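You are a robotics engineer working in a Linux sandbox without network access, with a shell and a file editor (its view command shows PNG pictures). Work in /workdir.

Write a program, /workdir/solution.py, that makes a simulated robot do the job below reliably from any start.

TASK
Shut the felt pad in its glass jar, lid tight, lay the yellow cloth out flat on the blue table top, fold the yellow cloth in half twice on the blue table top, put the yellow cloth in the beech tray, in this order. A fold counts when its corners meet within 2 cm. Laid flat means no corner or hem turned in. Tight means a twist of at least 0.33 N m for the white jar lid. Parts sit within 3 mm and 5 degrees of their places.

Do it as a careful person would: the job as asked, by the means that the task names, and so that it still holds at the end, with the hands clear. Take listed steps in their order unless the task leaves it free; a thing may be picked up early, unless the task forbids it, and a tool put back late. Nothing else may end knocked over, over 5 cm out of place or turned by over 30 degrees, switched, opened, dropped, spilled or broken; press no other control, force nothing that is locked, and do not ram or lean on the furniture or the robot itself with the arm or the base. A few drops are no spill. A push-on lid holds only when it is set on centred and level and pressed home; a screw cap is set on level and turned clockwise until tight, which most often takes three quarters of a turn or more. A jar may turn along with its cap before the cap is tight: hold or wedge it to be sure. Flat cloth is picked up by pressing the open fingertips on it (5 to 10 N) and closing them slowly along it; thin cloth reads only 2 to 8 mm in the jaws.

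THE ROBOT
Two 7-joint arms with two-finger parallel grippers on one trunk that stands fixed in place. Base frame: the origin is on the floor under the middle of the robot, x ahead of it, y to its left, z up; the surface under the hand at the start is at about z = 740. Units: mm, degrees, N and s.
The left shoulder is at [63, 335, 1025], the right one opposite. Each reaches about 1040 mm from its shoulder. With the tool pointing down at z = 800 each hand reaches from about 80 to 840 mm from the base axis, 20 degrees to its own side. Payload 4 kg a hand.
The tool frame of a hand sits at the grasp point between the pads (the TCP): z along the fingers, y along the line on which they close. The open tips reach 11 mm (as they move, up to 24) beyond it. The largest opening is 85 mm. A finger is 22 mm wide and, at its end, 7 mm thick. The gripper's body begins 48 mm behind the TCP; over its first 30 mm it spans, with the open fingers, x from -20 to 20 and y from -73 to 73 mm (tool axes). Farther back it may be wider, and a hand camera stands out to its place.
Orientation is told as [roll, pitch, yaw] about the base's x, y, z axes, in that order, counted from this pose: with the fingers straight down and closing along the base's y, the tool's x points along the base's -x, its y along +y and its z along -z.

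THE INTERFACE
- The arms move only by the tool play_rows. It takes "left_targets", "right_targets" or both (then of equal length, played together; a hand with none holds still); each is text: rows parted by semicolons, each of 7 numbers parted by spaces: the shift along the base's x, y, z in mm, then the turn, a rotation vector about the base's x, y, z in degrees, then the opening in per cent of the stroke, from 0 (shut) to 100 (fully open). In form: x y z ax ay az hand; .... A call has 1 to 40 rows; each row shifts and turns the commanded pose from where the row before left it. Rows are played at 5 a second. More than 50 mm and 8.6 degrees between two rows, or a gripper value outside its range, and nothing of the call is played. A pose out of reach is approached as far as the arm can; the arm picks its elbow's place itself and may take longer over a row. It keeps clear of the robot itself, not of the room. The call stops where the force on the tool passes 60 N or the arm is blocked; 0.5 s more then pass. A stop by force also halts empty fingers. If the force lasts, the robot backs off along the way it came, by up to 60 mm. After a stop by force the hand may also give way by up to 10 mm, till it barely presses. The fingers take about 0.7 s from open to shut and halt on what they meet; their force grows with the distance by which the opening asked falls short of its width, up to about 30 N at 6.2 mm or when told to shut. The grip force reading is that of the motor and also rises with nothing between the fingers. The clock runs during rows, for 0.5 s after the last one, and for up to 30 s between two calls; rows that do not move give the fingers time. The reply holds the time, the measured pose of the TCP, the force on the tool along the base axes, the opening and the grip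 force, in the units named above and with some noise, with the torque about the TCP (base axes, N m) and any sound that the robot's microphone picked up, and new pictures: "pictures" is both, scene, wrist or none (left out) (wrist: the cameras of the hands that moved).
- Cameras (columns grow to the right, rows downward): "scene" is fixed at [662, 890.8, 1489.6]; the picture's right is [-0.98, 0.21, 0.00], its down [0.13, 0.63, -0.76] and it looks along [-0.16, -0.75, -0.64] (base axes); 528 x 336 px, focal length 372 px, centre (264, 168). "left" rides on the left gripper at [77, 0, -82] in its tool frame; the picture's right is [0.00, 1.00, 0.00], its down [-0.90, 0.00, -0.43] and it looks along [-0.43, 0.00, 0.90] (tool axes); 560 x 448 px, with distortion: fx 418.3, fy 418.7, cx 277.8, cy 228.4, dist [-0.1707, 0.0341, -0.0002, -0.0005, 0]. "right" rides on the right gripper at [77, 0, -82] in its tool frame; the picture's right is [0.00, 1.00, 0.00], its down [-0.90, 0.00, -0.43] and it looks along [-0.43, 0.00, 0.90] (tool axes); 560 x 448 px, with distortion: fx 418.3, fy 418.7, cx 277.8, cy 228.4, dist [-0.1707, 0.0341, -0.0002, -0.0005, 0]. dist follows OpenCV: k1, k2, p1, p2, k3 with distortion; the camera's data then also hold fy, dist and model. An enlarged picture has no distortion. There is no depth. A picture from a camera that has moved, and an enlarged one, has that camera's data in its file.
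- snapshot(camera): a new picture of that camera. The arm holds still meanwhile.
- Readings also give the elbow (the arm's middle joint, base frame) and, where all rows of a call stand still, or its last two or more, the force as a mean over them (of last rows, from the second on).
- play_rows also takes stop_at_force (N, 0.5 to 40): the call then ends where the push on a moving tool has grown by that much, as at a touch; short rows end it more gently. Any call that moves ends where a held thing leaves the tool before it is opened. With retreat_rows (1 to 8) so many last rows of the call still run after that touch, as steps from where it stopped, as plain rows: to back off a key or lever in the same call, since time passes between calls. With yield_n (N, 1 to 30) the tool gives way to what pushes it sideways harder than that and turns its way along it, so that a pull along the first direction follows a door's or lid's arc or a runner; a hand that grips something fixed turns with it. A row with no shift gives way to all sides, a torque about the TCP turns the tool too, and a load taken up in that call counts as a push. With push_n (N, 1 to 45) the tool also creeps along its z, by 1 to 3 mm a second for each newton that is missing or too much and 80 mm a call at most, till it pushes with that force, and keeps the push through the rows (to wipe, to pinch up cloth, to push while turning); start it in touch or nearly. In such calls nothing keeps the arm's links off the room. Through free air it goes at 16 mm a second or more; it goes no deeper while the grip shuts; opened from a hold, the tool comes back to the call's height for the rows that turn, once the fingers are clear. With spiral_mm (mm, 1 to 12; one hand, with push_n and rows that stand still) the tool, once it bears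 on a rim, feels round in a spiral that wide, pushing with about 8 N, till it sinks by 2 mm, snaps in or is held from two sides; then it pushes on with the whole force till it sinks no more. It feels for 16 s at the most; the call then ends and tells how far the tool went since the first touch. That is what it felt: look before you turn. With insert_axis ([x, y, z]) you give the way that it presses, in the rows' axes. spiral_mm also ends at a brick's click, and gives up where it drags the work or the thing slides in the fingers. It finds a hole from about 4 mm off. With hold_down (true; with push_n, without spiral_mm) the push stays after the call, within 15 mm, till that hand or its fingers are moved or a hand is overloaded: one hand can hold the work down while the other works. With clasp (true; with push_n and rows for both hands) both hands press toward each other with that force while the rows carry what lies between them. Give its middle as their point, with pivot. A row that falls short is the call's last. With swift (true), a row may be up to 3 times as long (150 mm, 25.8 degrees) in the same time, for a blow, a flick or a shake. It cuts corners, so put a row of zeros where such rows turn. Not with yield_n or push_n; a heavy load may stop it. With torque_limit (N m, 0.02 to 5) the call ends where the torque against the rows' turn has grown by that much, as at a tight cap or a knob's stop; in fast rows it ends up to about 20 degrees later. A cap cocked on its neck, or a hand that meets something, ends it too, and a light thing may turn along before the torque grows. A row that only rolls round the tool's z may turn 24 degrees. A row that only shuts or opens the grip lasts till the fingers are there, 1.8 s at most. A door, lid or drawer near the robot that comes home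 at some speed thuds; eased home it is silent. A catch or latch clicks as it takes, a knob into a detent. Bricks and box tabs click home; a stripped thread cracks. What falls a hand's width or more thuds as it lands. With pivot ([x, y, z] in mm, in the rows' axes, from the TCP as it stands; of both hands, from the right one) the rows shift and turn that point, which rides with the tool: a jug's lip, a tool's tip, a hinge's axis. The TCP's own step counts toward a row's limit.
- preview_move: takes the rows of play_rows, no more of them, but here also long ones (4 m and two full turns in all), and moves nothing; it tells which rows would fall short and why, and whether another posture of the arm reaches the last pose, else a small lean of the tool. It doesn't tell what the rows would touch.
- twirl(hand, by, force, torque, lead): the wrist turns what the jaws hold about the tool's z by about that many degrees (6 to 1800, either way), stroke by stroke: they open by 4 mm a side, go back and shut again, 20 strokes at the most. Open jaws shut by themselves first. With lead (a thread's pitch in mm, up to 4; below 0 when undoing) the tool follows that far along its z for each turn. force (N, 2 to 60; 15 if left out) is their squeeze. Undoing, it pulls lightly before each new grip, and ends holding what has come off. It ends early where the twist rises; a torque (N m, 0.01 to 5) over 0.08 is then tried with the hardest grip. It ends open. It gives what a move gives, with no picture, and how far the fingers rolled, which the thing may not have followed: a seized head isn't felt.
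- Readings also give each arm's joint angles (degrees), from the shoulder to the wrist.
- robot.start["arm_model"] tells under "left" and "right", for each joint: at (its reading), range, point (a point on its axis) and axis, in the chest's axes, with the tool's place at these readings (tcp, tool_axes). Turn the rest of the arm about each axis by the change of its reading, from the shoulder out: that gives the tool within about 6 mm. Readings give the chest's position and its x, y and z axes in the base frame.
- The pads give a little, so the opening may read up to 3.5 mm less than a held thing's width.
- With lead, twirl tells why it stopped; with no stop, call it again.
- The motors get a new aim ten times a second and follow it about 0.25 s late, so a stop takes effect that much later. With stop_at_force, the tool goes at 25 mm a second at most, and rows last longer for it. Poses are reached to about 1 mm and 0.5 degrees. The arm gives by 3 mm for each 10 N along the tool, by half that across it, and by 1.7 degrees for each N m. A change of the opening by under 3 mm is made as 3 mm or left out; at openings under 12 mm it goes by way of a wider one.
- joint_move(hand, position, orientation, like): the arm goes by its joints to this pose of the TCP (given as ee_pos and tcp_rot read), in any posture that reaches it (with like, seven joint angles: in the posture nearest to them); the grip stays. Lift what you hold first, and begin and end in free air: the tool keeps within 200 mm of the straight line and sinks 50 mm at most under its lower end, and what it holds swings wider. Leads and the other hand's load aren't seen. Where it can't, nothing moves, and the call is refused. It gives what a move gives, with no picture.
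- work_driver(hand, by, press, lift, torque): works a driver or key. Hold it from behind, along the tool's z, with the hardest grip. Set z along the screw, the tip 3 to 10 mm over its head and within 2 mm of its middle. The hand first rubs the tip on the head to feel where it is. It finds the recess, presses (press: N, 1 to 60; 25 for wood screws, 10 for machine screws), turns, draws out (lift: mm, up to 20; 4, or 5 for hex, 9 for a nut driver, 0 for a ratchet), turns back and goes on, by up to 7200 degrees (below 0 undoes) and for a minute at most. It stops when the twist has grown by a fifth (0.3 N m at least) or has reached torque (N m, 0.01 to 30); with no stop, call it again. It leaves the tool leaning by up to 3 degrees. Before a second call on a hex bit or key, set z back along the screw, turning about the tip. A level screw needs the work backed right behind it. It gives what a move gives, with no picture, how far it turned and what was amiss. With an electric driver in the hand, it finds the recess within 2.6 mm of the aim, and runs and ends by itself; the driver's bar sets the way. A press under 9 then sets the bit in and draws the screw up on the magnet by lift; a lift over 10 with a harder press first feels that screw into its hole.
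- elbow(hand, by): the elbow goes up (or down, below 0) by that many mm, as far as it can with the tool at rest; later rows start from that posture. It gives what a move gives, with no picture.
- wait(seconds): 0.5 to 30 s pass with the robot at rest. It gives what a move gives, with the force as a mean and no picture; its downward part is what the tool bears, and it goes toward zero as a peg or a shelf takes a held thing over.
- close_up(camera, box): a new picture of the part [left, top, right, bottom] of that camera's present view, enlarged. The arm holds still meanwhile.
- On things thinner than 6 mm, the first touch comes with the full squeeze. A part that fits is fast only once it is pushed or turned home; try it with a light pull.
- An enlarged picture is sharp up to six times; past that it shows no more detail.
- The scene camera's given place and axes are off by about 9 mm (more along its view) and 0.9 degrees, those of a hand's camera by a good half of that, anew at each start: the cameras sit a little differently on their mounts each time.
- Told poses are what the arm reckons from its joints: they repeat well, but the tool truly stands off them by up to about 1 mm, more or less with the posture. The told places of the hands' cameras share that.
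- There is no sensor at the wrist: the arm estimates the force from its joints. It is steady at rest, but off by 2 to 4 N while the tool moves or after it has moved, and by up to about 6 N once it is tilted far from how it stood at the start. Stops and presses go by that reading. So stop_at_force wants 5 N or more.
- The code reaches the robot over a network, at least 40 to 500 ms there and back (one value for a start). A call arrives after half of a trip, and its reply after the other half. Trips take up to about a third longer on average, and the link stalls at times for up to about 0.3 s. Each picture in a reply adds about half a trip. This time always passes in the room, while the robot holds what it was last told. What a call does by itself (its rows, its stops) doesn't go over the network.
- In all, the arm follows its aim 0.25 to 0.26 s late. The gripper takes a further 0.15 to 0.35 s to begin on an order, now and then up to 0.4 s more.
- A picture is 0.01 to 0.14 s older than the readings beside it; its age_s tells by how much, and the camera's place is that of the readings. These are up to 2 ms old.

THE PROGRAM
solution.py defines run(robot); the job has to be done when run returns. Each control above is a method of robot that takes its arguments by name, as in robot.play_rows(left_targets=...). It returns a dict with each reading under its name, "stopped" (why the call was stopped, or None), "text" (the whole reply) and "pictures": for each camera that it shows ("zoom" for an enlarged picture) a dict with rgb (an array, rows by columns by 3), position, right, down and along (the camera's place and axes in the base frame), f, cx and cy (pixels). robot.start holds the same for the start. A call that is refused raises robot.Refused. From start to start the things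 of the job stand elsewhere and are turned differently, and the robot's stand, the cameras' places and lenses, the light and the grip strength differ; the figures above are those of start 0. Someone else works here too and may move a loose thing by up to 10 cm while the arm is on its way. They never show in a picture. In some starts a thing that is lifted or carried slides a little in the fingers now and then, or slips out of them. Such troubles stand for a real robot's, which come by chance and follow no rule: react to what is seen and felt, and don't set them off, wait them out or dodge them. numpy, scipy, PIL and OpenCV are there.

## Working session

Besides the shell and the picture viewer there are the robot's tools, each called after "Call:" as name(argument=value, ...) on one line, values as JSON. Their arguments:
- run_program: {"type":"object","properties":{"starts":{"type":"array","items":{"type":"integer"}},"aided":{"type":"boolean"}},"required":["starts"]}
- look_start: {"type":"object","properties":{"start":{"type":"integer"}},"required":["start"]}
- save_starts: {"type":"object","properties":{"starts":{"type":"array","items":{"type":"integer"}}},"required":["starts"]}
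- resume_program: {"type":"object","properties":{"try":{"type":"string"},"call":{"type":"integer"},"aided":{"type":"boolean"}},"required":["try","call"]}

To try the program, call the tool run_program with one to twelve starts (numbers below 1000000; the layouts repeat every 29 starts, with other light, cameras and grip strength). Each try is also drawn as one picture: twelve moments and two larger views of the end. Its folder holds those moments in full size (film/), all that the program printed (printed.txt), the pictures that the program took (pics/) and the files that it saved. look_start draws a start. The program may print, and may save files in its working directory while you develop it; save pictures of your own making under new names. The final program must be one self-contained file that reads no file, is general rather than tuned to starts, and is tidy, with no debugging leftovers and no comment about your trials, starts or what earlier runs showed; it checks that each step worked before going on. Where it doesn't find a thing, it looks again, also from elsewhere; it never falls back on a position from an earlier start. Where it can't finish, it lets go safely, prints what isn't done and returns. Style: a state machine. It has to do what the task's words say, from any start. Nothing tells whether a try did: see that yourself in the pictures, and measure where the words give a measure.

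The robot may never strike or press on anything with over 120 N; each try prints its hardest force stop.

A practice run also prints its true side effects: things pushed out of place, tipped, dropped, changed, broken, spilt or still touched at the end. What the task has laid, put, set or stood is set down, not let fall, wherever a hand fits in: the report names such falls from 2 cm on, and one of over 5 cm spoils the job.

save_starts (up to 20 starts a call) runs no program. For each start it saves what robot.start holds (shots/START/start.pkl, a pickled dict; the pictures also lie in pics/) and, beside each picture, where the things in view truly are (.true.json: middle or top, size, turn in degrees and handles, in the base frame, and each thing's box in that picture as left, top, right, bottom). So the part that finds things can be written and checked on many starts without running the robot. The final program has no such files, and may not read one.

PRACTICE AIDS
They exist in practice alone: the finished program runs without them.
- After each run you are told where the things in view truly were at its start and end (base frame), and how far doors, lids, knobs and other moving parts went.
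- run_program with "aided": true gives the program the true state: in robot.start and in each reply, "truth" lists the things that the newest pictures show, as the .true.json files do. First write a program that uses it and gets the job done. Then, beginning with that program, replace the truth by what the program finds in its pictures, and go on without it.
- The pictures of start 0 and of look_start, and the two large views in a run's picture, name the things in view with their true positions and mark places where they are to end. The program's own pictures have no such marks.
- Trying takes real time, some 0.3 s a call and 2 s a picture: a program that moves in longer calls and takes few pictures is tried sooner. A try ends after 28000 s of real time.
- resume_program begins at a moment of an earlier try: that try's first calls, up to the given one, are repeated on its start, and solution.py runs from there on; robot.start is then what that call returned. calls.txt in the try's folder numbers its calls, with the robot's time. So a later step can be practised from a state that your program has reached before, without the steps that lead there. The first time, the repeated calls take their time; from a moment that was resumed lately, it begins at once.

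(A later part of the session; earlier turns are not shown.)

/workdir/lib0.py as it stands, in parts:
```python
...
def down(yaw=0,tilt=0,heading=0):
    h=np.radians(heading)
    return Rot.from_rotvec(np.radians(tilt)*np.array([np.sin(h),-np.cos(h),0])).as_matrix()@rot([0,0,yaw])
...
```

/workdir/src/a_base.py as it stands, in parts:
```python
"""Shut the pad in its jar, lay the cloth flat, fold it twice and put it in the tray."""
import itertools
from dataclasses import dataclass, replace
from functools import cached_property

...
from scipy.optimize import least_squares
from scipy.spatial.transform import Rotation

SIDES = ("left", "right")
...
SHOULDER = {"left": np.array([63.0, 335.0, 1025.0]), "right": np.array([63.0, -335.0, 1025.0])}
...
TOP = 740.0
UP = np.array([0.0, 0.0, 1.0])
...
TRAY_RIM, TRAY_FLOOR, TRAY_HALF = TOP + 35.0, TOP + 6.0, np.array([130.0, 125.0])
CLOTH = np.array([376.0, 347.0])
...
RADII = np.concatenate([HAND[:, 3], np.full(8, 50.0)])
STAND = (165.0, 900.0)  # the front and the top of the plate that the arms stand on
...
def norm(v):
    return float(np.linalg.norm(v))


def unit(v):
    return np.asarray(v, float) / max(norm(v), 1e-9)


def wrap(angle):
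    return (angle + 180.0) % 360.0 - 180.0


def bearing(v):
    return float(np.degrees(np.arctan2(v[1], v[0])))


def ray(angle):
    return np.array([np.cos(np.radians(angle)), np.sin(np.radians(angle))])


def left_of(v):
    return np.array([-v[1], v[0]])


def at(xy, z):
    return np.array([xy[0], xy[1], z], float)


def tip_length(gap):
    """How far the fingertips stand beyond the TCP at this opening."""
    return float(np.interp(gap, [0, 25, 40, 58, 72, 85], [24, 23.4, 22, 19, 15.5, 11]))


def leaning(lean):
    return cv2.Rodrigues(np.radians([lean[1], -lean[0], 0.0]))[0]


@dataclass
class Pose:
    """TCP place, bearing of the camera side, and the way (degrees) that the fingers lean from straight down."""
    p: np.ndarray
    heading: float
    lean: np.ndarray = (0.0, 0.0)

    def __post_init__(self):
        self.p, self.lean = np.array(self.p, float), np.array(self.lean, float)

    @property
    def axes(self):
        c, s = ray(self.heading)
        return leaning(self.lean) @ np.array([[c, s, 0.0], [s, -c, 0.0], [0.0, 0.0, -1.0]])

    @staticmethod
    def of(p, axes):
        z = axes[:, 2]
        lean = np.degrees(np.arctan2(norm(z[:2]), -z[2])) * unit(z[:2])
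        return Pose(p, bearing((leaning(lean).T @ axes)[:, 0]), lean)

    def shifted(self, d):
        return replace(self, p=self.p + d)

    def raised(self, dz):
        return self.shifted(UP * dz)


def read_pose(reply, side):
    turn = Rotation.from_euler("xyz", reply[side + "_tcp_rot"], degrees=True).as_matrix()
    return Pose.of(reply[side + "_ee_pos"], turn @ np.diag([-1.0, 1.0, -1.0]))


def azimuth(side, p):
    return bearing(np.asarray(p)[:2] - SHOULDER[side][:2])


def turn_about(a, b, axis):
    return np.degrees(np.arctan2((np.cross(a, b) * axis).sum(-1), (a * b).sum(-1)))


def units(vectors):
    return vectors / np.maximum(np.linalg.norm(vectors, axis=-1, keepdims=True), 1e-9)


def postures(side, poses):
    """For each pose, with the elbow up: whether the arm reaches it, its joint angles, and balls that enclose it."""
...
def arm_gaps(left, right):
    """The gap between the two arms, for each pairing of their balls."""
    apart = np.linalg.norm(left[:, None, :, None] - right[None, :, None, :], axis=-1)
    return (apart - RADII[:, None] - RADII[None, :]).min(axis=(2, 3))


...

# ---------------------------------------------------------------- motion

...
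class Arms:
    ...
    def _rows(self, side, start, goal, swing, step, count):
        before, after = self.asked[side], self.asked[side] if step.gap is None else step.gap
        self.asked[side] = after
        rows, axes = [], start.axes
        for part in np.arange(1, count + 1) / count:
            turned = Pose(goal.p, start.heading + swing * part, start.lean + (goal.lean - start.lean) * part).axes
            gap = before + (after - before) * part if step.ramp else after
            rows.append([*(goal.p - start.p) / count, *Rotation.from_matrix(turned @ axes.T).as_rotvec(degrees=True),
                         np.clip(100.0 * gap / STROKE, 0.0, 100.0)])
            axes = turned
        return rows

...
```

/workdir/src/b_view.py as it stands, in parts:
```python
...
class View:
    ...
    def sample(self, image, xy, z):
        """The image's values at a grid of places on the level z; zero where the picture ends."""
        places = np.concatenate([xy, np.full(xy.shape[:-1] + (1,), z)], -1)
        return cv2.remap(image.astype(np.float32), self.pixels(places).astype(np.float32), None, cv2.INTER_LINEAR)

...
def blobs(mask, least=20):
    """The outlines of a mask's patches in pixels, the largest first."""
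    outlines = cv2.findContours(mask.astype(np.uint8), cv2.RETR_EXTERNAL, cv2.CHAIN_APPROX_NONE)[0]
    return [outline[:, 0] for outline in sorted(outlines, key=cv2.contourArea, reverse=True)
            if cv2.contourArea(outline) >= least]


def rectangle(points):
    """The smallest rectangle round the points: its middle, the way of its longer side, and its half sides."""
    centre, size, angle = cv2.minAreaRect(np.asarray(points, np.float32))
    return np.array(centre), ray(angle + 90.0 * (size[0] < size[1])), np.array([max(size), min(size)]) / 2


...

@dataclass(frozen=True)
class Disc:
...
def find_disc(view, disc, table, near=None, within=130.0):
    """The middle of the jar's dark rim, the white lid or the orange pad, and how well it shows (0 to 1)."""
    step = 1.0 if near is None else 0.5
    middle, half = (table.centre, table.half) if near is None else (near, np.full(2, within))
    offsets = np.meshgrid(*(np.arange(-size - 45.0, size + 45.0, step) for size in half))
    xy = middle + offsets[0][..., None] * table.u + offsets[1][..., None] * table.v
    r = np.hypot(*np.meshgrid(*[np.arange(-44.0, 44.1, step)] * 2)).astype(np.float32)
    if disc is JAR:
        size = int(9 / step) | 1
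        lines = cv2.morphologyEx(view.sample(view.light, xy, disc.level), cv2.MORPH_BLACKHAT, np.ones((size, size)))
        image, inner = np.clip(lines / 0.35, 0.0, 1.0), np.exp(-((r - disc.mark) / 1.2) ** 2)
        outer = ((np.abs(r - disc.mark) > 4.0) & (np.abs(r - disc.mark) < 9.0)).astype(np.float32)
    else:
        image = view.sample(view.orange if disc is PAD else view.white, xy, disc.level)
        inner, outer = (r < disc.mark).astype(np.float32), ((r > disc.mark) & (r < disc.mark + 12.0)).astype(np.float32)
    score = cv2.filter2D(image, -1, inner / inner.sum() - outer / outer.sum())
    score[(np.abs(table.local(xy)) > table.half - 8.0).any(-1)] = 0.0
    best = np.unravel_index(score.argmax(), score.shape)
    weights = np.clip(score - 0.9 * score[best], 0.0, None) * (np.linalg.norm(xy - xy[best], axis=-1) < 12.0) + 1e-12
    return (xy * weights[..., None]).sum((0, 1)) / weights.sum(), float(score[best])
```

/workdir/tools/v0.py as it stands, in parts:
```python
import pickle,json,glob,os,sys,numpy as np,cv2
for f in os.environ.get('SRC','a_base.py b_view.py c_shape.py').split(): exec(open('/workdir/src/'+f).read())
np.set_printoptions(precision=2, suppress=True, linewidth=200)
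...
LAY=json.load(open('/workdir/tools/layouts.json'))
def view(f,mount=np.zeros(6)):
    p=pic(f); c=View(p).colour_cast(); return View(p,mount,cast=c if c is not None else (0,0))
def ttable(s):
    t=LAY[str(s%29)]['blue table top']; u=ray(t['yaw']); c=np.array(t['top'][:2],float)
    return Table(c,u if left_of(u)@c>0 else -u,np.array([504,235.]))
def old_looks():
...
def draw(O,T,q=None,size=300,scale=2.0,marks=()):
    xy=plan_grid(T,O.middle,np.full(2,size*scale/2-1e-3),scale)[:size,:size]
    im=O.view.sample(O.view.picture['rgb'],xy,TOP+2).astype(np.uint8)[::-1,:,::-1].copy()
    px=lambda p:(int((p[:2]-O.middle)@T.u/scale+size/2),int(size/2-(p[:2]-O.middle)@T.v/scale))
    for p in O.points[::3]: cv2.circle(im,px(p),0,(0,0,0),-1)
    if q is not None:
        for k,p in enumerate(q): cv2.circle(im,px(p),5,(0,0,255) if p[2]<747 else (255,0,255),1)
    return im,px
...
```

View /workdir/out/m.png

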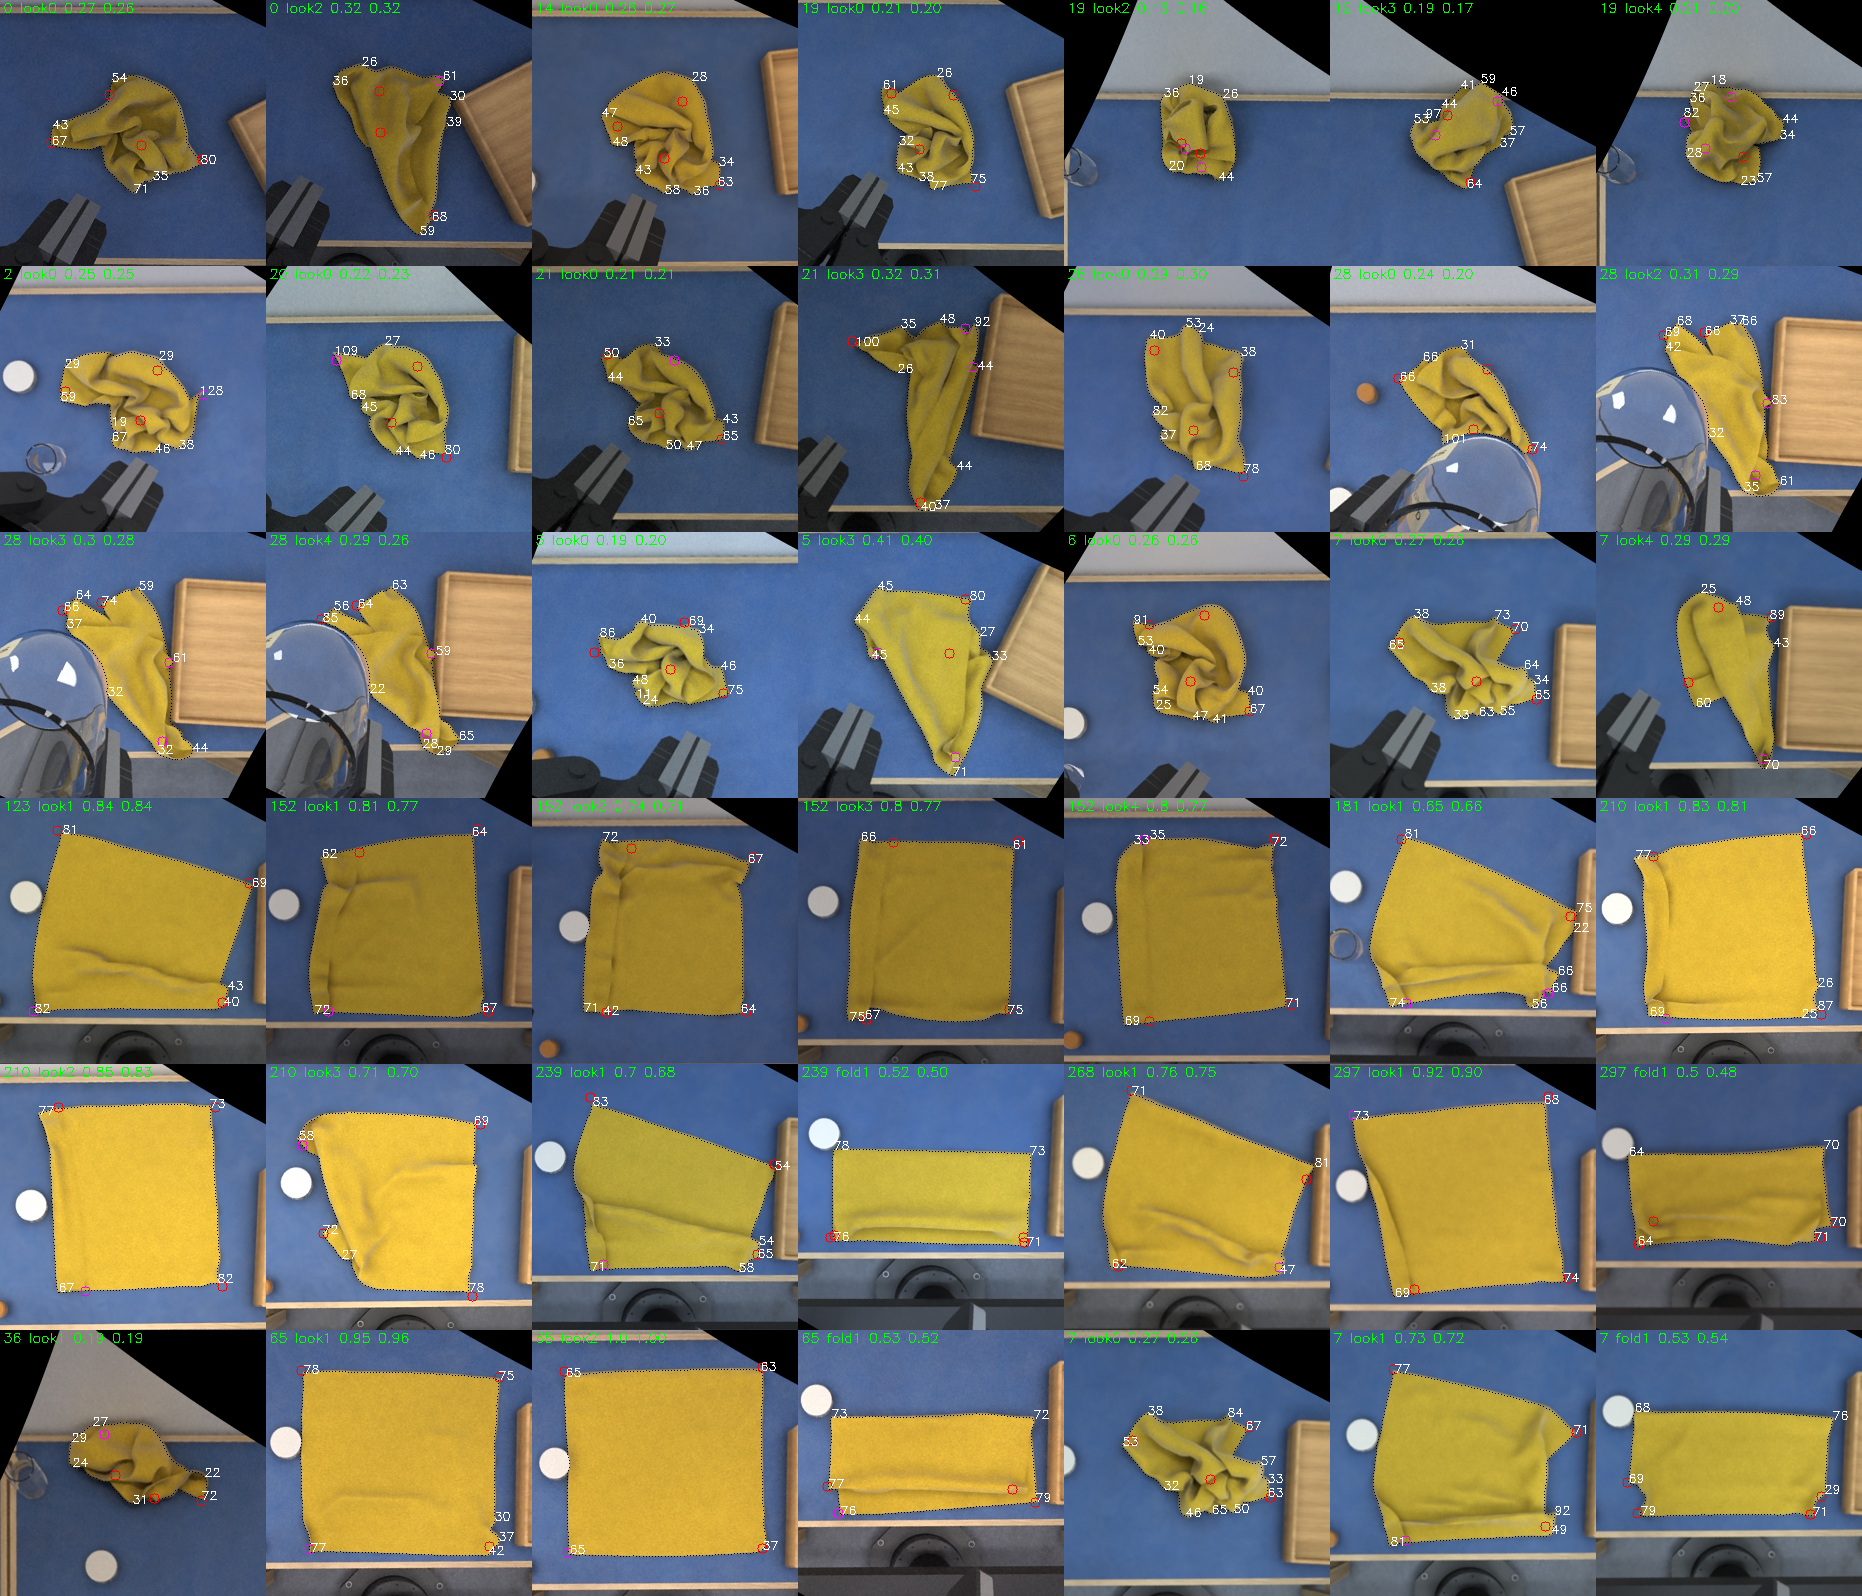

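```bash
cd /workdir; python - <<'E'
s=open('src/a_base.py').read()
s=s.replace('''import itertools
''','''import heapq
import itertools
''')
s=s.replace('''def at(xy, z):''','''def turned(v, angle):
    c, s = ray(angle)
    return c * np.asarray(v) + s * left_of(v)


def at(xy, z):''')
s=s.replace('''    """TCP place, bearing of the camera side, and the way (degrees) that the fingers lean from straight down."""
    p: np.ndarray
    heading: float
    lean: np.ndarray = (0.0, 0.0)
''','''    """TCP place, bearing of the camera side, the way (degrees) that the fingers lean from straight down,
    and how much the pose is disliked where there is a choice."""
    p: np.ndarray
    heading: float
    lean: np.ndarray = (0.0, 0.0)
    cost: float = 0.0
''')
s=s.replace('''    @property
    def axes(self):
        c, s = ray(self.heading)
        return leaning(self.lean) @ np.array([[c, s, 0.0], [s, -c, 0.0], [0.0, 0.0, -1.0]])
''','''    @property
    def axes(self):
        return tool_axes(float(self.heading), *self.lean.tolist())
''')
s=s.replace('''@dataclass
class Pose:''','''@lru_cache(maxsize=50000)
def tool_axes(heading, *lean):
    c, s = ray(heading)
    return leaning(lean) @ np.array([[c, s, 0.0], [s, -c, 0.0], [0.0, 0.0, -1.0]])


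@dataclass
class Pose:''')
s=s.replace('''    def raised(self, dz):
        return self.shifted(UP * dz)
''','''    def raised(self, dz):
        return self.shifted(UP * dz)

    def carrying(self, local):
        """The pose that puts this point of the tool, and not the TCP, at the place."""
        return self.shifted(-self.axes @ local)
''')
s=s.replace('import cached_property','import cached_property, lru_cache')
a=s.index('@dataclass\nclass Table'); b=s.index('# ---------------------------------------------------------------- motion')
s=s[:a]+'''@dataclass
class Patch:
    """A level rectangle with the axes u and v."""
    centre: np.ndarray
    u: np.ndarray
    half: np.ndarray

    @property
    def v(self):
        return left_of(self.u)

    def point(self, u, v):
        return self.centre + u * self.u + v * self.v

    @property
    def corners(self):
        return np.array([self.point(*self.half * signs) for signs in ((-1, -1), (1, -1), (1, 1), (-1, 1))])

    def local(self, xy):
        return (np.asarray(xy, float)[..., :2] - self.centre) @ np.array([self.u, self.v]).T

    def margin(self, xy):
        """How far inside of the edges the outermost of these points lies."""
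        return float((self.half - np.abs(self.local(xy))).min())

    def grid(self, step, border=0.0):
        """Places all over it, in columns along u and rows along v."""
        u, v = np.meshgrid(*(np.arange(-size, size + 1e-6, step) for size in self.half + border))
        return self.centre + u[..., None] * self.u + v[..., None] * self.v

    @staticmethod
    def around(points):
        """The smallest one round the points, with u along its longer side."""
        centre, size, angle = cv2.minAreaRect(np.asarray(points, np.float32))
        return Patch(np.array(centre), ray(angle + 90.0 * (size[0] < size[1])), np.array([max(size), min(size)]) / 2)


class Table(Patch):
    """The blue top: u runs along it to the right, v away from the robot, where a wall stands behind it."""

    @staticmethod
    def around(points):
        top = Patch.around(points)
        return Table(top.centre, top.u if top.v @ top.centre > 0 else -top.u, top.half)

    def possible(self, side, poses):
        """Those of the poses that the arm reaches, off the wall, the top and its own stand, and the balls for each."""
        if not poses:
            return [], []
        reached, _, balls = postures(side, poses)
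        off_wall = (self.local(balls)[:, :, 1] + RADII).max(1) < self.half[1] + 6.0
        off_top = (balls[:, 1:, 2] - RADII[1:]).min(1) > TOP + 2.0
        off_stand = (np.maximum(balls[:, :, 0] - STAND[0], balls[:, :, 2] - STAND[1]) > RADII).all(1)
        order = sorted(np.flatnonzero(reached & off_wall & off_top & off_stand), key=lambda i: poses[i].cost)
        return [poses[i] for i in order], balls[order]

    def choose(self, offers, apart=12.0):
        """Of the poses on offer for one or both hands, the cheapest possible that keep the arms apart; or None."""
        found = {side: self.possible(side, poses) for side, poses in offers.items()}
        if not all(poses for poses, _ in found.values()):
            return None
        if len(found) == 1:
            return {side: poses[0] for side, (poses, _) in found.items()}
        (left, left_balls), (right, right_balls) = ((found[side][0][:24], found[side][1][:24]) for side in SIDES)
        gaps = arm_gaps(left_balls, right_balls)
        cost = np.add.outer([pose.cost for pose in left], [pose.cost for pose in right])
        cost = cost + 0.6 * np.clip(apart + 15.0 - gaps, 0.0, None) + 1e6 * (gaps < apart)
        i, j = np.unravel_index(cost.argmin(), cost.shape)
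        return None if cost[i, j] >= 1e6 else {"left": left[i], "right": right[j]}


'''+s[b:]
s=s.replace("""    apart = np.linalg.norm(left[:, None, :, None] - right[None, :, None, :], axis=-1)
    return (apart - RADII[:, None] - RADII[None, :]).min(axis=(2, 3))""","""    apart = cdist(left.reshape(-1, 3), right.reshape(-1, 3)).reshape(len(left), len(RADII), len(right), len(RADII))
    return (apart - RADII[:, None, None] - RADII).min(axis=(1, 3))""")
s=s.replace("from scipy.spatial.transform","from scipy.spatial.distance import cdist\nfrom scipy.spatial.transform")
s=s.replace("            turned = Pose(goal.p","            tool = Pose(goal.p").replace("from_matrix(turned @ axes.T)","from_matrix(tool @ axes.T)").replace("            axes = turned\n","            axes = tool\n")
open('src/a_base.py','w').write(s)

s=open('src/b_view.py').read()
a=s.index('def rectangle'); b=s.index('@dataclass(frozen=True)')
s=s[:a]+s[b:]
a=s.index('    middle, half = (table'); b=s.index('    r = np.hypot')
s=s[:a]+'''    xy = (table if near is None else Patch(near, table.u, np.full(2, within))).grid(step, 45.0)
'''+s[b:]
open('src/b_view.py','w').write(s)
E
cat > src/c_shape.py <<'E'


def find_tray(view, table):
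    """The tray by its rim, or None if it does not show whole."""
    xy = table.grid(2.0, 30.0)
    wood = ndimage.binary_fill_holes(view.sample(view.wooden, xy, TRAY_RIM) > 0.5)
    found = blobs(cv2.morphologyEx(wood.astype(np.uint8), cv2.MORPH_OPEN,
                                   cv2.getStructuringElement(cv2.MORPH_ELLIPSE, (31, 31))))
    tray = Patch.around(xy[found[0][:, 1], found[0][:, 0]]) if found else None
    return replace(tray, half=TRAY_HALF) if tray and np.abs(tray.half - TRAY_HALF).max() < 15.0 else None


@dataclass
class Corner:
    """A place on the cloth's outline to take it by: the way along the edge to be held, the way into the cloth,
    and the best angle between the latter and the line on which the fingers close."""
    point: np.ndarray
    along: np.ndarray
    inward: np.ndarray
    angle: float = 0.0
    inset: float = 9.0


@dataclass
class Outline:
    """The cloth's outline, anticlockwise at steps of 2 mm, and whether all of it showed."""
    points: np.ndarray
    whole: bool = True

    @staticmethod
    def through(points, whole=True):
        points = np.vstack([points, points[:1]])
        lengths = np.concatenate([[0.0], np.cumsum(np.linalg.norm(np.diff(points, axis=0), axis=1))])
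        marks = np.arange(0.0, lengths[-1], 2.0)
        return Outline(np.column_stack([np.interp(marks, lengths, points[:, k]) for k in (0, 1)]), whole)

    @staticmethod
    def find(view, table, level=TOP + 2.0):
        xy = table.grid(1.0, 60.0)
        yellow = ndimage.binary_closing(view.yellow, iterations=2)
        yellow &= ndimage.binary_dilation(ndimage.binary_erosion(yellow, iterations=2), iterations=5)
        found = blobs(view.sample(yellow, xy, level) > 0.5, least=2500)
        if not found:
            return None
        rows, columns = found[0][::-1, 1], found[0][::-1, 0]
        hidden = view.sample(ndimage.binary_dilation(view.hidden, iterations=3), xy[rows, columns][None], level)[0] > 0
        on_top = (np.abs(table.local(xy[rows, columns])) < table.half - 8.0).all(1)
        points = ndimage.gaussian_filter1d(xy[rows, columns], 1.2, axis=0, mode="wrap")
        return Outline.through(points, not (hidden & on_top).any())

    @property
    def share(self):
        """The part of the cloth's full area that the outline encloses."""
        return cv2.contourArea(self.points.astype(np.float32)) / CLOTH.prod()

    @property
    def middle(self):
        moments = cv2.moments(self.points.astype(np.float32))
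        return np.array([moments["m10"], moments["m01"]]) / moments["m00"]

    def depth(self, xy):
        """How far inside of the outline a place lies."""
        return cv2.pointPolygonTest(self.points.astype(np.float32), (float(xy[0]), float(xy[1])), True)

    def stretch(self, index, sense, start, end):
        """The points from start to end mm on from the index, forward (sense 1) or back (sense -1)."""
        return self.points[(index + sense * np.arange(int(start / 2), int(end / 2) + 1)) % len(self.points)]

    def way(self, index, sense, start=6.0, end=36.0):
        """The way that the outline takes from the index."""
        run = self.stretch(index, sense, start, end)
        return unit(run[len(run) // 2:].mean(0) - run[:len(run) // 2].mean(0))

    def angle(self, index):
        """The inner angle of the outline at the index."""
        return (bearing(self.way(index, -1)) - bearing(self.way(index, 1))) % 360.0

    def tips(self):
        """The indices of the outline's outer corners."""
        before, after = self.points - np.roll(self.points, 7, 0), np.roll(self.points, -7, 0) - self.points
        turns = wrap(np.degrees(np.arctan2(after[:, 1], after[:, 0]) - np.arctan2(before[:, 1], before[:, 0])))
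        return np.flatnonzero((turns > 26.0) & (turns == ndimage.maximum_filter1d(turns, 17, mode="wrap")))

    def straight(self, index, sense):
        """For how many mm the outline runs on from the index without a bend."""
        run = self.stretch(index, sense, 0.0, 410.0) - self.points[index]
        bows = np.abs(run @ left_of(units(run).T)) * (np.arange(len(run))[:, None] <= np.arange(len(run)))
        bent = bows.max(0) > 4.0 + 0.035 * np.linalg.norm(run, axis=1)
        return 2.0 * (np.argmax(bent) - 1 if bent.any() else len(run) - 1)

    def corner(self, first, second):
        """The corner that points out between two ways at right angles, by the stretches of outline next to it."""
        index = int((self.points @ (first + second)).argmax())
        near = self.stretch(index, 1, -40.0, 40.0)
        return first * np.percentile(near @ first, 88) + second * np.percentile(near @ second, 88)

    def corners(self):
        """The four corners of a roughly square-cornered outline, anticlockwise, starting with a long side."""
        box = Patch.around(self.points)
        return np.array([self.corner(box.u * i, box.v * j) for i, j in ((-1, -1), (1, -1), (1, 1), (-1, 1))])


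def sides_of(corners):
    return np.linalg.norm(np.roll(corners, -1, 0) - corners, axis=1)


def side_corners(corners, k):
    """The two corners of the side from the k-th corner of a rectangle to the next."""
    along = unit(corners[(k + 1) % 4] - corners[k])
    return [Corner(corners[k], along, left_of(along)), Corner(corners[(k + 1) % 4], -along, left_of(along))]
E
cat > src/d_plan.py <<'E'


# ---------------------------------------------------------------- planning a lay

PINCH = 50.0  # the opening with which the fingers are set on the cloth
GATHER = 18.0  # how far the hand follows the outer finger in, so that the inner one stands still
HEM = 57.0  # the cloth between its edge and the inner finger
LEANS = [(a, b) for a in range(-72, 73, 12) for b in range(-60, 61, 12) if np.hypot(a, b) < 74]


@dataclass
class Pinch(Pose):
    """Open fingertips on the cloth: the way that they gather it, the place where they end up holding it,
    and that point of the tool."""
    closing: np.ndarray = None
    point: np.ndarray = None
    tip: np.ndarray = None


def pinch_offers(corner, outline, sense, fussy):
    """Ways to pinch the cloth at a corner, with the camera to one side (sense 1 or -1) of the closing line.
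    The hand leans only across that line, so that both fingertips touch."""
    slides = sorted(itertools.product(range(0, 61, 6), range(0, 31, 6)), key=norm)
    offers = []
    for angle in corner.angle + np.array([0.0, 15.0, -15.0, 30.0, -30.0, 45.0, -45.0, 67.0, -67.0, 90.0]):
        c, s = ray(angle)
        closing = c * corner.inward + s * corner.along
        first = corner.point + corner.along * (corner.inset + abs(s) * PINCH / 2) + corner.inward * (7.0 + abs(c) * PINCH / 2)
        spots = (first + a * corner.along + b * corner.inward for a, b in slides)
        spot = next((p for p in spots if min(outline.depth(p + k * closing * PINCH / 2) for k in (-1, 1)) > 2.0), None)
        if spot is None:
            continue
        heading = bearing(closing) + 90.0 * sense
        for tilt in np.arange(-48.0, 49.0, 8.0):
            edge = -11.0 * np.sign(tilt)
            cost = 0.5 * abs(tilt) + fussy * abs(angle - corner.angle) + 0.5 * norm(spot - first)
            pinch = Pinch(at(spot, TOP + 1.0), heading, ray(heading) * tilt, cost, closing, spot + closing * GATHER,
                          np.array([edge, 0.0, tip_length(0.0)]))
            offers.append(pinch.carrying([edge, 0.0, tip_length(PINCH)]))
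    return offers


def pinches(table, corners, outline, fussy):
    """All the sets of pinches, by hand, with which one or two corners can be taken."""
    offers = [{sense: pinch_offers(corner, outline, sense, fussy) for sense in (1, -1)} for corner in corners]
    found = (table.choose({side: offer[sense] for side, offer, sense in zip(sides, offers, senses)})
             for sides in itertools.permutations(SIDES, len(corners))
             for senses in itertools.product((1, -1), repeat=len(corners)))
    return [holds for holds in found if holds]


def cost_of(poses):
    return sum(pose.cost for pose in poses.values())


@dataclass
class Lane:
    """Where cloth is laid: the hands start above `start` and go along `way`; its trailing edge ends at `edge`."""
    start: np.ndarray
    edge: np.ndarray
    way: np.ndarray
    over_edge: bool
    cost: float


@dataclass
class Lay:
    """What is to be done with the cloth: it is `length` long from the held edge and `width` wide, and is to lie on
    the `floor` within `area`, flat or folded back; the hands may first pull it taut, `span` apart at the most."""
    area: Patch
    length: float
    width: float
    fold: bool = False
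    span: float = 0.0
    floor: float = TOP
    fussy: float = 1.0

    @property
    def tail(self):
        return self.length - HEM

    def lanes(self, table):
        area = self.area
        for angle in np.arange(0.0, 360.0, 22.5):
            way = turned(area.u, angle)
            over_edge = bool(self.floor == TOP and way @ table.v > 0.99)
            for drag in (0.0,) if over_edge else (45.0, 15.0):
                length = (0.6 if self.fold else 1.0) * self.length + drag
                slack = area.half - (np.abs(ray(angle)) * length + np.abs(ray(angle + 90.0)) * self.width) / 2
                if slack.min() < 0.0:
                    continue
                for u, v in itertools.product(*(np.linspace(-s, s, 1 + 2 * int(np.ceil(s / 70))) for s in slack)):
                    edge = area.point(u, v) - way * (length / 2 - drag)
                    back = table.local(edge)[1] + table.half[1] + 22.0 if over_edge else drag
                    cost = (0.0 if over_edge else 50.0 - 0.4 * drag) + 8.0 * (np.abs([u, v]) >= slack).sum()
                    yield Lane(edge - way * back, edge, way, over_edge, cost + 0.01 * np.hypot(u, v))


@dataclass
class Carry:
    """Cloth in one or both hands. The line between them is to be turned by `turn`, and made `spread` times as long."""
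    table: Table
    holds: dict
    turn: float
    spread: float = 1.0

    @property
    def middle(self):
        return np.mean([hold.point for hold in self.holds.values()], axis=0)

    @property
    def span(self):
        return 2.0 * norm(next(iter(self.holds.values())).point - self.middle)

    def points(self, middle, part=1.0):
        return {side: middle + turned(hold.point - self.middle, self.turn * part) * self.spread
                for side, hold in self.holds.items()}

    def poses(self, points, z, part=1.0, touching=False):
        """Poses that hold the cloth at these points; when touching, the fingertips' lowest corner is at z."""
        offers = {}
        for side, hold in self.holds.items():
            heading = hold.heading + self.turn * part
            first = hold.lean @ ray(hold.heading)
            offers[side] = []
            for a, b in LEANS:
                cost = 0.5 * abs(a) + 0.2 * abs(a - first) + (1.5 if touching else 0.7) * abs(b)
                pose = Pose(at(points[side], z), heading, turned(np.array([a, b], float), heading), cost)
                rise = 11.0 * abs(pose.axes[2, 0]) + hold.tip[0] * pose.axes[2, 0] + 8.0 * abs(pose.axes[2, 1])
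                offers[side].append(pose.carrying(hold.tip - pose.axes[2] * rise * touching))
        return self.table.choose(offers)

    def route(self, marks):
        """Poses for each of the marks, or None if one is out of reach or a wrist would have to unwind on the way."""
        found = []
        for mark in marks:
            poses = self.poses(*mark)
            if not poses or found and any(abs(spin(side, poses[side]) - spin(side, found[-1][side])) > 150.0
                                          for side in poses):
                return None
            found.append(poses)
        return found

    def lift(self, hub, lay):
        """Up from the top and round, till the cloth hangs free over the hub."""
        height = lay.tail + 70.0
        parts = np.linspace(0.0, 1.0, 2 + int(abs(self.turn) / 30.0 + 1.0))
        return self.route((self.points(self.middle + (hub - self.middle) * part, part),
                           lay.floor + 60.0 + (height - 60.0) * min(1.0, 1.6 * part), part) for part in parts)

    def run(self, lane, lay):
        """From hanging free, down along the lane: to the floor, or for a fold out and back to the fold's top."""
        marks = [(lane.start, lay.tail + 70.0), (lane.start, 200.0 if lane.over_edge else lay.tail + 12.0)]
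        if lane.over_edge:
            marks.append((lane.start + lane.way * 170.0, 36.0))
        if lay.fold:
            out = (lay.tail, 24.0) if lane.over_edge else (lay.tail - 55.0, 90.0)
            marks += [(lane.edge + lane.way * s, z) for s, z in (out, (0.6 * lay.tail, 125.0), (0.37 * lay.tail, 125.0))]
        else:
            marks.append((lane.edge + lane.way * (lay.tail - 30.0), 26.0))
        return self.route([(self.points(xy), lay.floor + z) for xy, z in marks] + [self.landing(lane, lay)])

    def landing(self, lane, lay):
        return self.points(lane.edge + lane.way * (HEM if lay.fold else lay.tail)), lay.floor + 5.0, 1.0, True


def spin(side, pose):
    return wrap(pose.heading - azimuth(side, pose.p))


def strain(side, xy):
    """Roughly how many degrees the hand has to lean to get there."""
    return max(0.0, norm(xy - SHOULDER[side][:2]) - 660.0) / 5.0


@dataclass
class Plan:
    lay: Lay
    carry: Carry
    lane: Lane
    hub: np.ndarray
    lift: list
    run: list
    cost: float


def plan_lay(table, zone, outline, corners, lay, after=None):
    """The cheapest way to take the cloth by the corners and lay it, or None. `after` tells what a lane costs later on.
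    The held hem comes out flat only if it lands the same side up as it lay, which is what sets the turn."""
    spots = zone.grid(30.0, -110.0).reshape(-1, 2)
    lanes, queue, lifts, count = list(lay.lanes(table)), [], {}, itertools.count()
    for holds in pinches(table, corners, outline, lay.fussy):
        points = [hold.point for hold in holds.values()]
        body = corners[0].inward if len(points) == 1 else left_of(unit(points[1] - points[0]))
        body = body * np.sign(body @ (outline.middle - points[0]))
        hub = min(spots, key=lambda xy: max(norm(xy - SHOULDER[side][:2]) for side in holds) + 0.3 * norm(xy - zone.centre))
        for lane in lanes:
            carry = Carry(table, holds, wrap(bearing(lane.way if lay.fold else -lane.way) - bearing(body)))
            wide = replace(carry, spread=max(1.0, lay.span / max(carry.span, 1.0)))
            strains = [strain(side, xy) for middle in (lane.start, lane.edge + lane.way * (lay.tail - 60.0 * lay.fold))
                       for side, xy in wide.points(middle).items()]
            if max(strains) < 75.0 and (len(points) == 1 or abs(carry.turn) < 140.0):
                cost = cost_of(holds) + lane.cost + 0.5 * sum(strains) + abs(carry.turn) / 9.0
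                queue.append((cost, next(count), Plan(lay, carry, lane, hub, None, None, cost), wide))
    heapq.heapify(queue)
    for _ in range(400):
        if not queue:
            break
        cost, _, plan, wide = heapq.heappop(queue)
        if plan.run:
            return plan
        key = (id(plan.carry.holds), round(plan.carry.turn))
        if key not in lifts:
            lifts[key] = wide.poses(wide.points(plan.hub), lay.floor + lay.tail + 70.0) and plan.carry.lift(plan.hub, lay)
        plan.lift = lifts[key]
        plan.run = plan.lift and wide.run(plan.lane, lay)
        if plan.run and all(abs(spin(side, pose) - spin(side, plan.lift[-1][side])) < 150.0 for side, pose in plan.run[0].items()):
            plan.cost += 0.5 * cost_of(plan.run[-1]) + (after(plan.lane) if after else 0.0)
            heapq.heappush(queue, (plan.cost, next(count), plan, wide))
    return min((plan for _, _, plan, _ in queue if plan.run), key=lambda plan: plan.cost, default=None)


def plan_fold(table, zone, outline, sides, look_ahead):
    """The cheapest fold that takes one of these sides of the cloth over to the opposite one, or None."""
    corners, plans = outline.corners(), []
    lengths = sides_of(corners)
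    for k in sides:
        length, width = (lengths[k - 1] + lengths[(k + 1) % 4]) / 2, lengths[k]
        costs = {}

        def next_pinch(lane):
            key = tuple(np.round(np.concatenate([lane.edge / 30.0, lane.way * 10.0])))
            if key not in costs:
                strip = Patch(lane.edge + lane.way * length / 4, left_of(lane.way), np.array([width / 2, length / 4])).corners
                costs[key] = min([cost_of(holds) for end in (1, 3) for holds in
                                  pinches(table, side_corners(strip, end), Outline(strip), 3.0)], default=500.0)
            return costs[key]

        lay = Lay(zone, length, width, fold=True, fussy=3.0)
        plans.append(plan_lay(table, zone, outline, side_corners(corners, k), lay, next_pinch if look_ahead else None))
    return min(filter(None, plans), key=lambda plan: plan.cost, default=None)
E
sed -i "s/c_shape.py'/c_shape.py d_plan.py'/; s/plan_grid(T,O.middle,np.full(2,size\*scale\/2-1e-3),scale)/Patch(O.middle,T.u,np.full(2,size*scale\/2)).grid(scale)/; s/np.array(\[504,235.\])/np.array([492,229.])/" tools/v0.py
cat > tools/feas.py <<'E'
exec(open('/workdir/tools/v0.py').read())
import time
def zone_of(s):
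    T=ttable(s); L=LAY[str(s)]; right=90
    if 'beech tray' in L:
        b=L['beech tray']; right=T.local(Patch(np.array(b['centre'][:2]),ray(b['yaw']),np.array([125,130.])).corners)[:,0].min()
    a,b=-420,right-12
    return T,Patch(T.point((a+b)/2,0),T.u,np.array([(b-a)/2,T.half[1]-10]))
def show(tag,p,T,t0):
    if not p: print('   ',tag,'NONE',f'{time.time()-t0:.1f}s'); return
    print('   ',tag,f"cost {p.cost:.0f} turn {p.carry.turn:.0f} way {wrap(bearing(p.lane.way)-bearing(T.u)):.0f} edge {T.local(p.lane.edge).astype(int)}",
      ' '.join(f"{s[0]}{T.local(h.point).astype(int)} cl{wrap(bearing(h.closing)-bearing(T.u)):.0f} tilt{norm(h.lean):.0f}" for s,h in p.carry.holds.items()),
      'land',[turned(q.lean,-q.heading).round().astype(int).tolist() for q in p.run[-1].values()],'maxlean',max(int(norm(q.lean)) for k in p.run+p.lift for q in k.values()),f'{time.time()-t0:.1f}s')
if __name__=='__main__':
  for s in map(int,sys.argv[1:]):
    T,Z=zone_of(s); print(s,T.local(Z.corners)[[0,2]].astype(int).tolist())
    O=Outline.through(Patch(Z.point(Z.half[0]-200,-20),T.v,CLOTH/2).corners); c=O.corners(); best=None
    for k in range(4):
        t0=time.time(); n=sides_of(c); p=plan_lay(T,Z,O,side_corners(c,k),Lay(Z,n[k-1],n[k])); show(f'flat{k}',p,T,t0)
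        if p and (not best or p.cost<best.cost): best=p
    p=best; O=Outline.through(Patch(p.lane.edge+p.lane.way*p.lay.length/2,p.lane.way,np.array([p.lay.length,p.lay.width])/2).corners)
    t0=time.time(); p=plan_fold(T,Z,O,range(4),True); show('fold1',p,T,t0)
    if not p: continue
    O=Outline.through(Patch(p.lane.edge+p.lane.way*p.lay.length/4,p.lane.way,np.array([p.lay.length/2,p.lay.width])/2).corners)
    t0=time.time(); p=plan_fold(T,Z,O,(1,3),False); show('fold2',p,T,t0)
E
(python tools/feas.py 7 2 14 10 > /tmp/o1 2>&1 &  python tools/feas.py 22 4 11 24 > /tmp/o2 2>&1; wait); cat /tmp/o1 /tmp/o2
```

```text
7 [[-420, -219], [71, 219]]
    flat0 cost 10 turn 90 way 90 edge [-174 -173] l[ -5 159] cl-180 tilt0 r[  -5 -199] cl-180 tilt0 land [[0, 0], [0, 0]] maxlean 0 0.3s
    flat1 cost 0 turn 0 way 90 edge [-174 -188] l[-293  117] cl-90 tilt0 r[ 35 118] cl-90 tilt0 land [[0, 0], [0, 0]] maxlean 0 0.4s
    flat2 cost 29 turn -90 way 90 edge [-174 -173] l[-252 -199] cl0 tilt0 r[-252  158] cl0 tilt32 land [[0, 0], [0, 0]] maxlean 36 0.4s
    flat3 cost 36 turn 0 way -90 edge [-138  165] l[-293 -158] cl90 tilt0 r[  35 -158] cl90 tilt0 land [[0, 0], [0, 0]] maxlean 36 0.4s
    fold1 cost 0 turn 0 way 90 edge [-174 -112] l[-338 -138] cl90 tilt0 r[  -9 -138] cl90 tilt0 land [[0, 0], [0, 0]] maxlean 36 2.9s
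    fold2 cost 22 turn 90 way 90 edge [-123 -104] l[-297   66] cl0 tilt0 r[-297 -103] cl0 tilt16 land [[0, 0], [12, 0]] maxlean 26 3.5s
2 [[-420, -219], [136, 219]]
    flat0 cost 90 turn 90 way 90 edge [-141 -219] l[ 61 157] cl165 tilt48 r[  60 -199] cl-180 tilt16 land [[0, 0], [24, 0]] maxlean 48 2.3s
    flat1 cost 118 turn 0 way 90 edge [ -89 -219] l[-216  119] cl-75 tilt40 r[ 90 119] cl-105 tilt48 land [[24, 0], [-24, 0]] maxlean 36 2.8s
    flat2 cost 80 turn -90 way 90 edge [-141 -219] l[-186 -199] cl0 tilt0 r[-188  157] cl15 tilt40 land [[0, 0], [0, 12]] maxlean 37 1.4s
    flat3 cost 73 turn 0 way -90 edge [-141  165] l[-227 -158] cl90 tilt0 r[ 101 -158] cl90 tilt0 land [[0, 0], [0, 0]] maxlean 48 0.4s
    fold1 cost 21 turn 0 way 90 edge [ -89 -219] l[-306 -160] cl90 tilt0 r[  22 -160] cl90 tilt0 land [[0, 0], [0, 0]] maxlean 12 20.0s
    fold2 cost 38 turn 90 way 90 edge [ -80 -219] l[-212  -40] cl0 tilt0 r[-212 -210] cl0 tilt16 land [[0, 0], [12, 0]] maxlean 24 2.5s
14 [[-420, -219], [143, 219]]
    flat0 cost 72 turn 90 way 90 edge [ -91 -219] l[ 66 159] cl-180 tilt40 r[  66 -199] cl-180 tilt16 land [[0, 0], [24, 0]] maxlean 37 1.3s
    flat1 cost 125 turn 1 way 90 edge [ -84 -219] l[-199  123] cl-60 tilt24 r[ 96 119] cl-105 tilt48 land [[12, 0], [-36, 0]] maxlean 36 2.7s
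    flat2 cost 101 turn -91 way 90 edge [ -91 -219] l[-180 -199] cl0 tilt0 r[-186  155] cl30 tilt48 land [[0, 0], [0, 12]] maxlean 47 1.4s
    flat3 cost 74 turn 0 way -90 edge [-84 165] l[-221 -158] cl90 tilt0 r[ 107 -158] cl90 tilt0 land [[0, 0], [0, 0]] maxlean 49 0.4s
    fold1 cost 17 turn 0 way 90 edge [ -91 -219] l[-270 -169] cl90 tilt0 r[  87 -169] cl90 tilt0 land [[0, 0], [0, 0]] maxlean 12 12.9s
    fold2 cost 51 turn 90 way 90 edge [  -8 -219] l[-229  -54] cl0 tilt0 r[-229 -210] cl0 tilt24 land [[0, 0], [24, 0]] maxlean 26 2.9s
10 [[-419, -219], [77, 219]]
    flat0 cost 115 turn 0 way 0 edge [-322  -31] l[  1 158] cl-180 tilt24 r[   1 -199] cl-180 tilt16 land [[24, 0], [-24, 0]] maxlean 72 1.1s
    flat1 NONE 0.0s
    flat2 cost 176 turn 2 way -180 edge [ 33 -31] l[-245  158] cl0 tilt24 r[-258 -168] cl45 tilt40 land [[12, 0], [36, 0]] maxlean 48 0.9s
    flat3 cost 166 turn 89 way 0 edge [-298  -45] l[  42 -158] cl90 tilt0 r[-265 -163] cl60 tilt48 land [[0, 0], [-24, 0]] maxlean 67 1.7s
    fold1 cost 139 turn 68 way -112 edge [-139   45] l[-24 148] cl-180 tilt0 r[ -25 -210] cl-180 tilt16 land [[0, 0], [48, -12]] maxlean 67 21.2s
    fold2 cost 101 turn 22 way -180 edge [ -23 -132] l[-15 -15] cl158 tilt0 r[ -75 -159] cl158 tilt32 land [[0, 0], [-24, 0]] maxlean 64 1.0s
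22 [[-419, -219], [42, 219]]
    flat0 cost 133 turn 0 way -180 edge [-37 -31] l[-280 -198] cl0 tilt16 r[-280  158] cl0 tilt32 land [[24, 0], [36, 0]] maxlean 37 0.7s
    flat1 cost 171 turn 89 way 0 edge [-354  -45] l[-300 -163] cl60 tilt48 r[   7 -157] cl90 tilt0 land [[-24, 0], [0, 0]] maxlean 53 2.0s
    flat2 cost 122 turn 0 way 0 edge [-339  -31] l[ -33 -198] cl-180 tilt24 r[-33 158] cl-180 tilt8 land [[24, 0], [-12, 0]] maxlean 53 0.5s
    flat3 NONE 0.0s
    fold1 cost 156 turn -45 way 135 edge [-120  -68] l[ -42 -210] cl-180 tilt24 r[-42 147] cl-180 tilt8 land [[36, 0], [0, 0]] maxlean 53 52.8s
    fold2 cost 105 turn -45 way 0 edge [-230 -132] l[-224 -159] cl45 tilt32 r[-334  -49] cl45 tilt8 land [[24, 0], [0, 0]] maxlean 48 1.2s
4 [[-419, -219], [161, 218]]
    flat0 cost 68 turn -0 way -180 edge [ 68 -30] l[-162 -199] cl0 tilt0 r[-162  158] cl0 tilt0 land [[0, 0], [-12, 0]] maxlean 36 1.1s
    flat1 cost 103 turn 90 way 0 edge [-294  -45] l[-201 -159] cl105 tilt16 r[ 125 -158] cl90 tilt0 land [[12, 0], [0, 0]] maxlean 47 0.7s
    flat2 cost 98 turn 0 way 0 edge [-233  -31] l[  84 -199] cl-180 tilt24 r[ 84 158] cl-180 tilt24 land [[12, 0], [-12, 0]] maxlean 37 1.6s
    flat3 NONE 0.0s
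    fold1 cost 71 turn 0 way 0 edge [-210  -30] l[-228 -209] cl-0 tilt0 r[-228  147] cl-0 tilt8 land [[0, 0], [0, 0]] maxlean 26 8.9s
    fold2 cost 78 turn 90 way -180 edge [ -39 -132] l[-201 -168] cl90 tilt16 r[ -46 -169] cl90 tilt0 land [[24, 0], [0, 0]] maxlean 36 3.6s
11 [[-420, -219], [112, 219]]
    flat0 cost 60 turn -0 way -180 edge [ -2 -30] l[-210 -199] cl0 tilt0 r[-210  158] cl0 tilt0 land [[0, 0], [0, 0]] maxlean 33 0.8s
    flat1 cost 99 turn 90 way 0 edge [-319  -45] l[-251 -158] cl90 tilt16 r[  77 -157] cl90 tilt16 land [[24, 0], [-24, 0]] maxlean 36 0.8s
    flat2 cost 113 turn -0 way 0 edge [-304  -30] l[  37 -187] cl165 tilt32 r[ 36 159] cl-180 tilt24 land [[12, 0], [12, 0]] maxlean 36 0.9s
    flat3 NONE 0.0s
    fold1 cost 57 turn 0 way 0 edge [-235  -30] l[-299 -209] cl0 tilt0 r[-299  148] cl0 tilt0 land [[0, 0], [0, 0]] maxlean 24 7.8s
    fold2 cost 78 turn 45 way 135 edge [-144 -125] l[-226 -169] cl90 tilt0 r[ -70 -169] cl90 tilt0 land [[-12, 0], [0, 0]] maxlean 36 4.8s
24 [[-419, -219], [77, 219]]
    flat0 cost 89 turn 0 way 0 edge [-269  -30] l[  1 158] cl-180 tilt0 r[   1 -199] cl-180 tilt8 land [[0, 0], [12, 0]] maxlean 43 0.7s
    flat1 NONE 0.0s
    flat2 cost 123 turn -0 way -180 edge [-19 -31] l[-245  158] cl0 tilt24 r[-245 -199] cl0 tilt32 land [[24, 0], [24, 12]] maxlean 36 1.2s
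    flat3 cost 143 turn -90 way -180 edge [ -5 -45] l[-286 -158] cl90 tilt0 r[  40 -159] cl75 tilt40 land [[0, 0], [24, 24]] maxlean 36 1.8s
    fold1 cost 136 turn 68 way -112 edge [-139   45] l[ 27 148] cl-180 tilt8 r[  28 -209] cl-180 tilt8 land [[0, 0], [48, -12]] maxlean 64 57.5s
    fold2 cost 89 turn 22 way -180 edge [ -23 -132] l[-15 -15] cl158 tilt0 r[ -75 -159] cl158 tilt24 land [[0, 0], [-24, 0]] maxlean 48 1.5s
```

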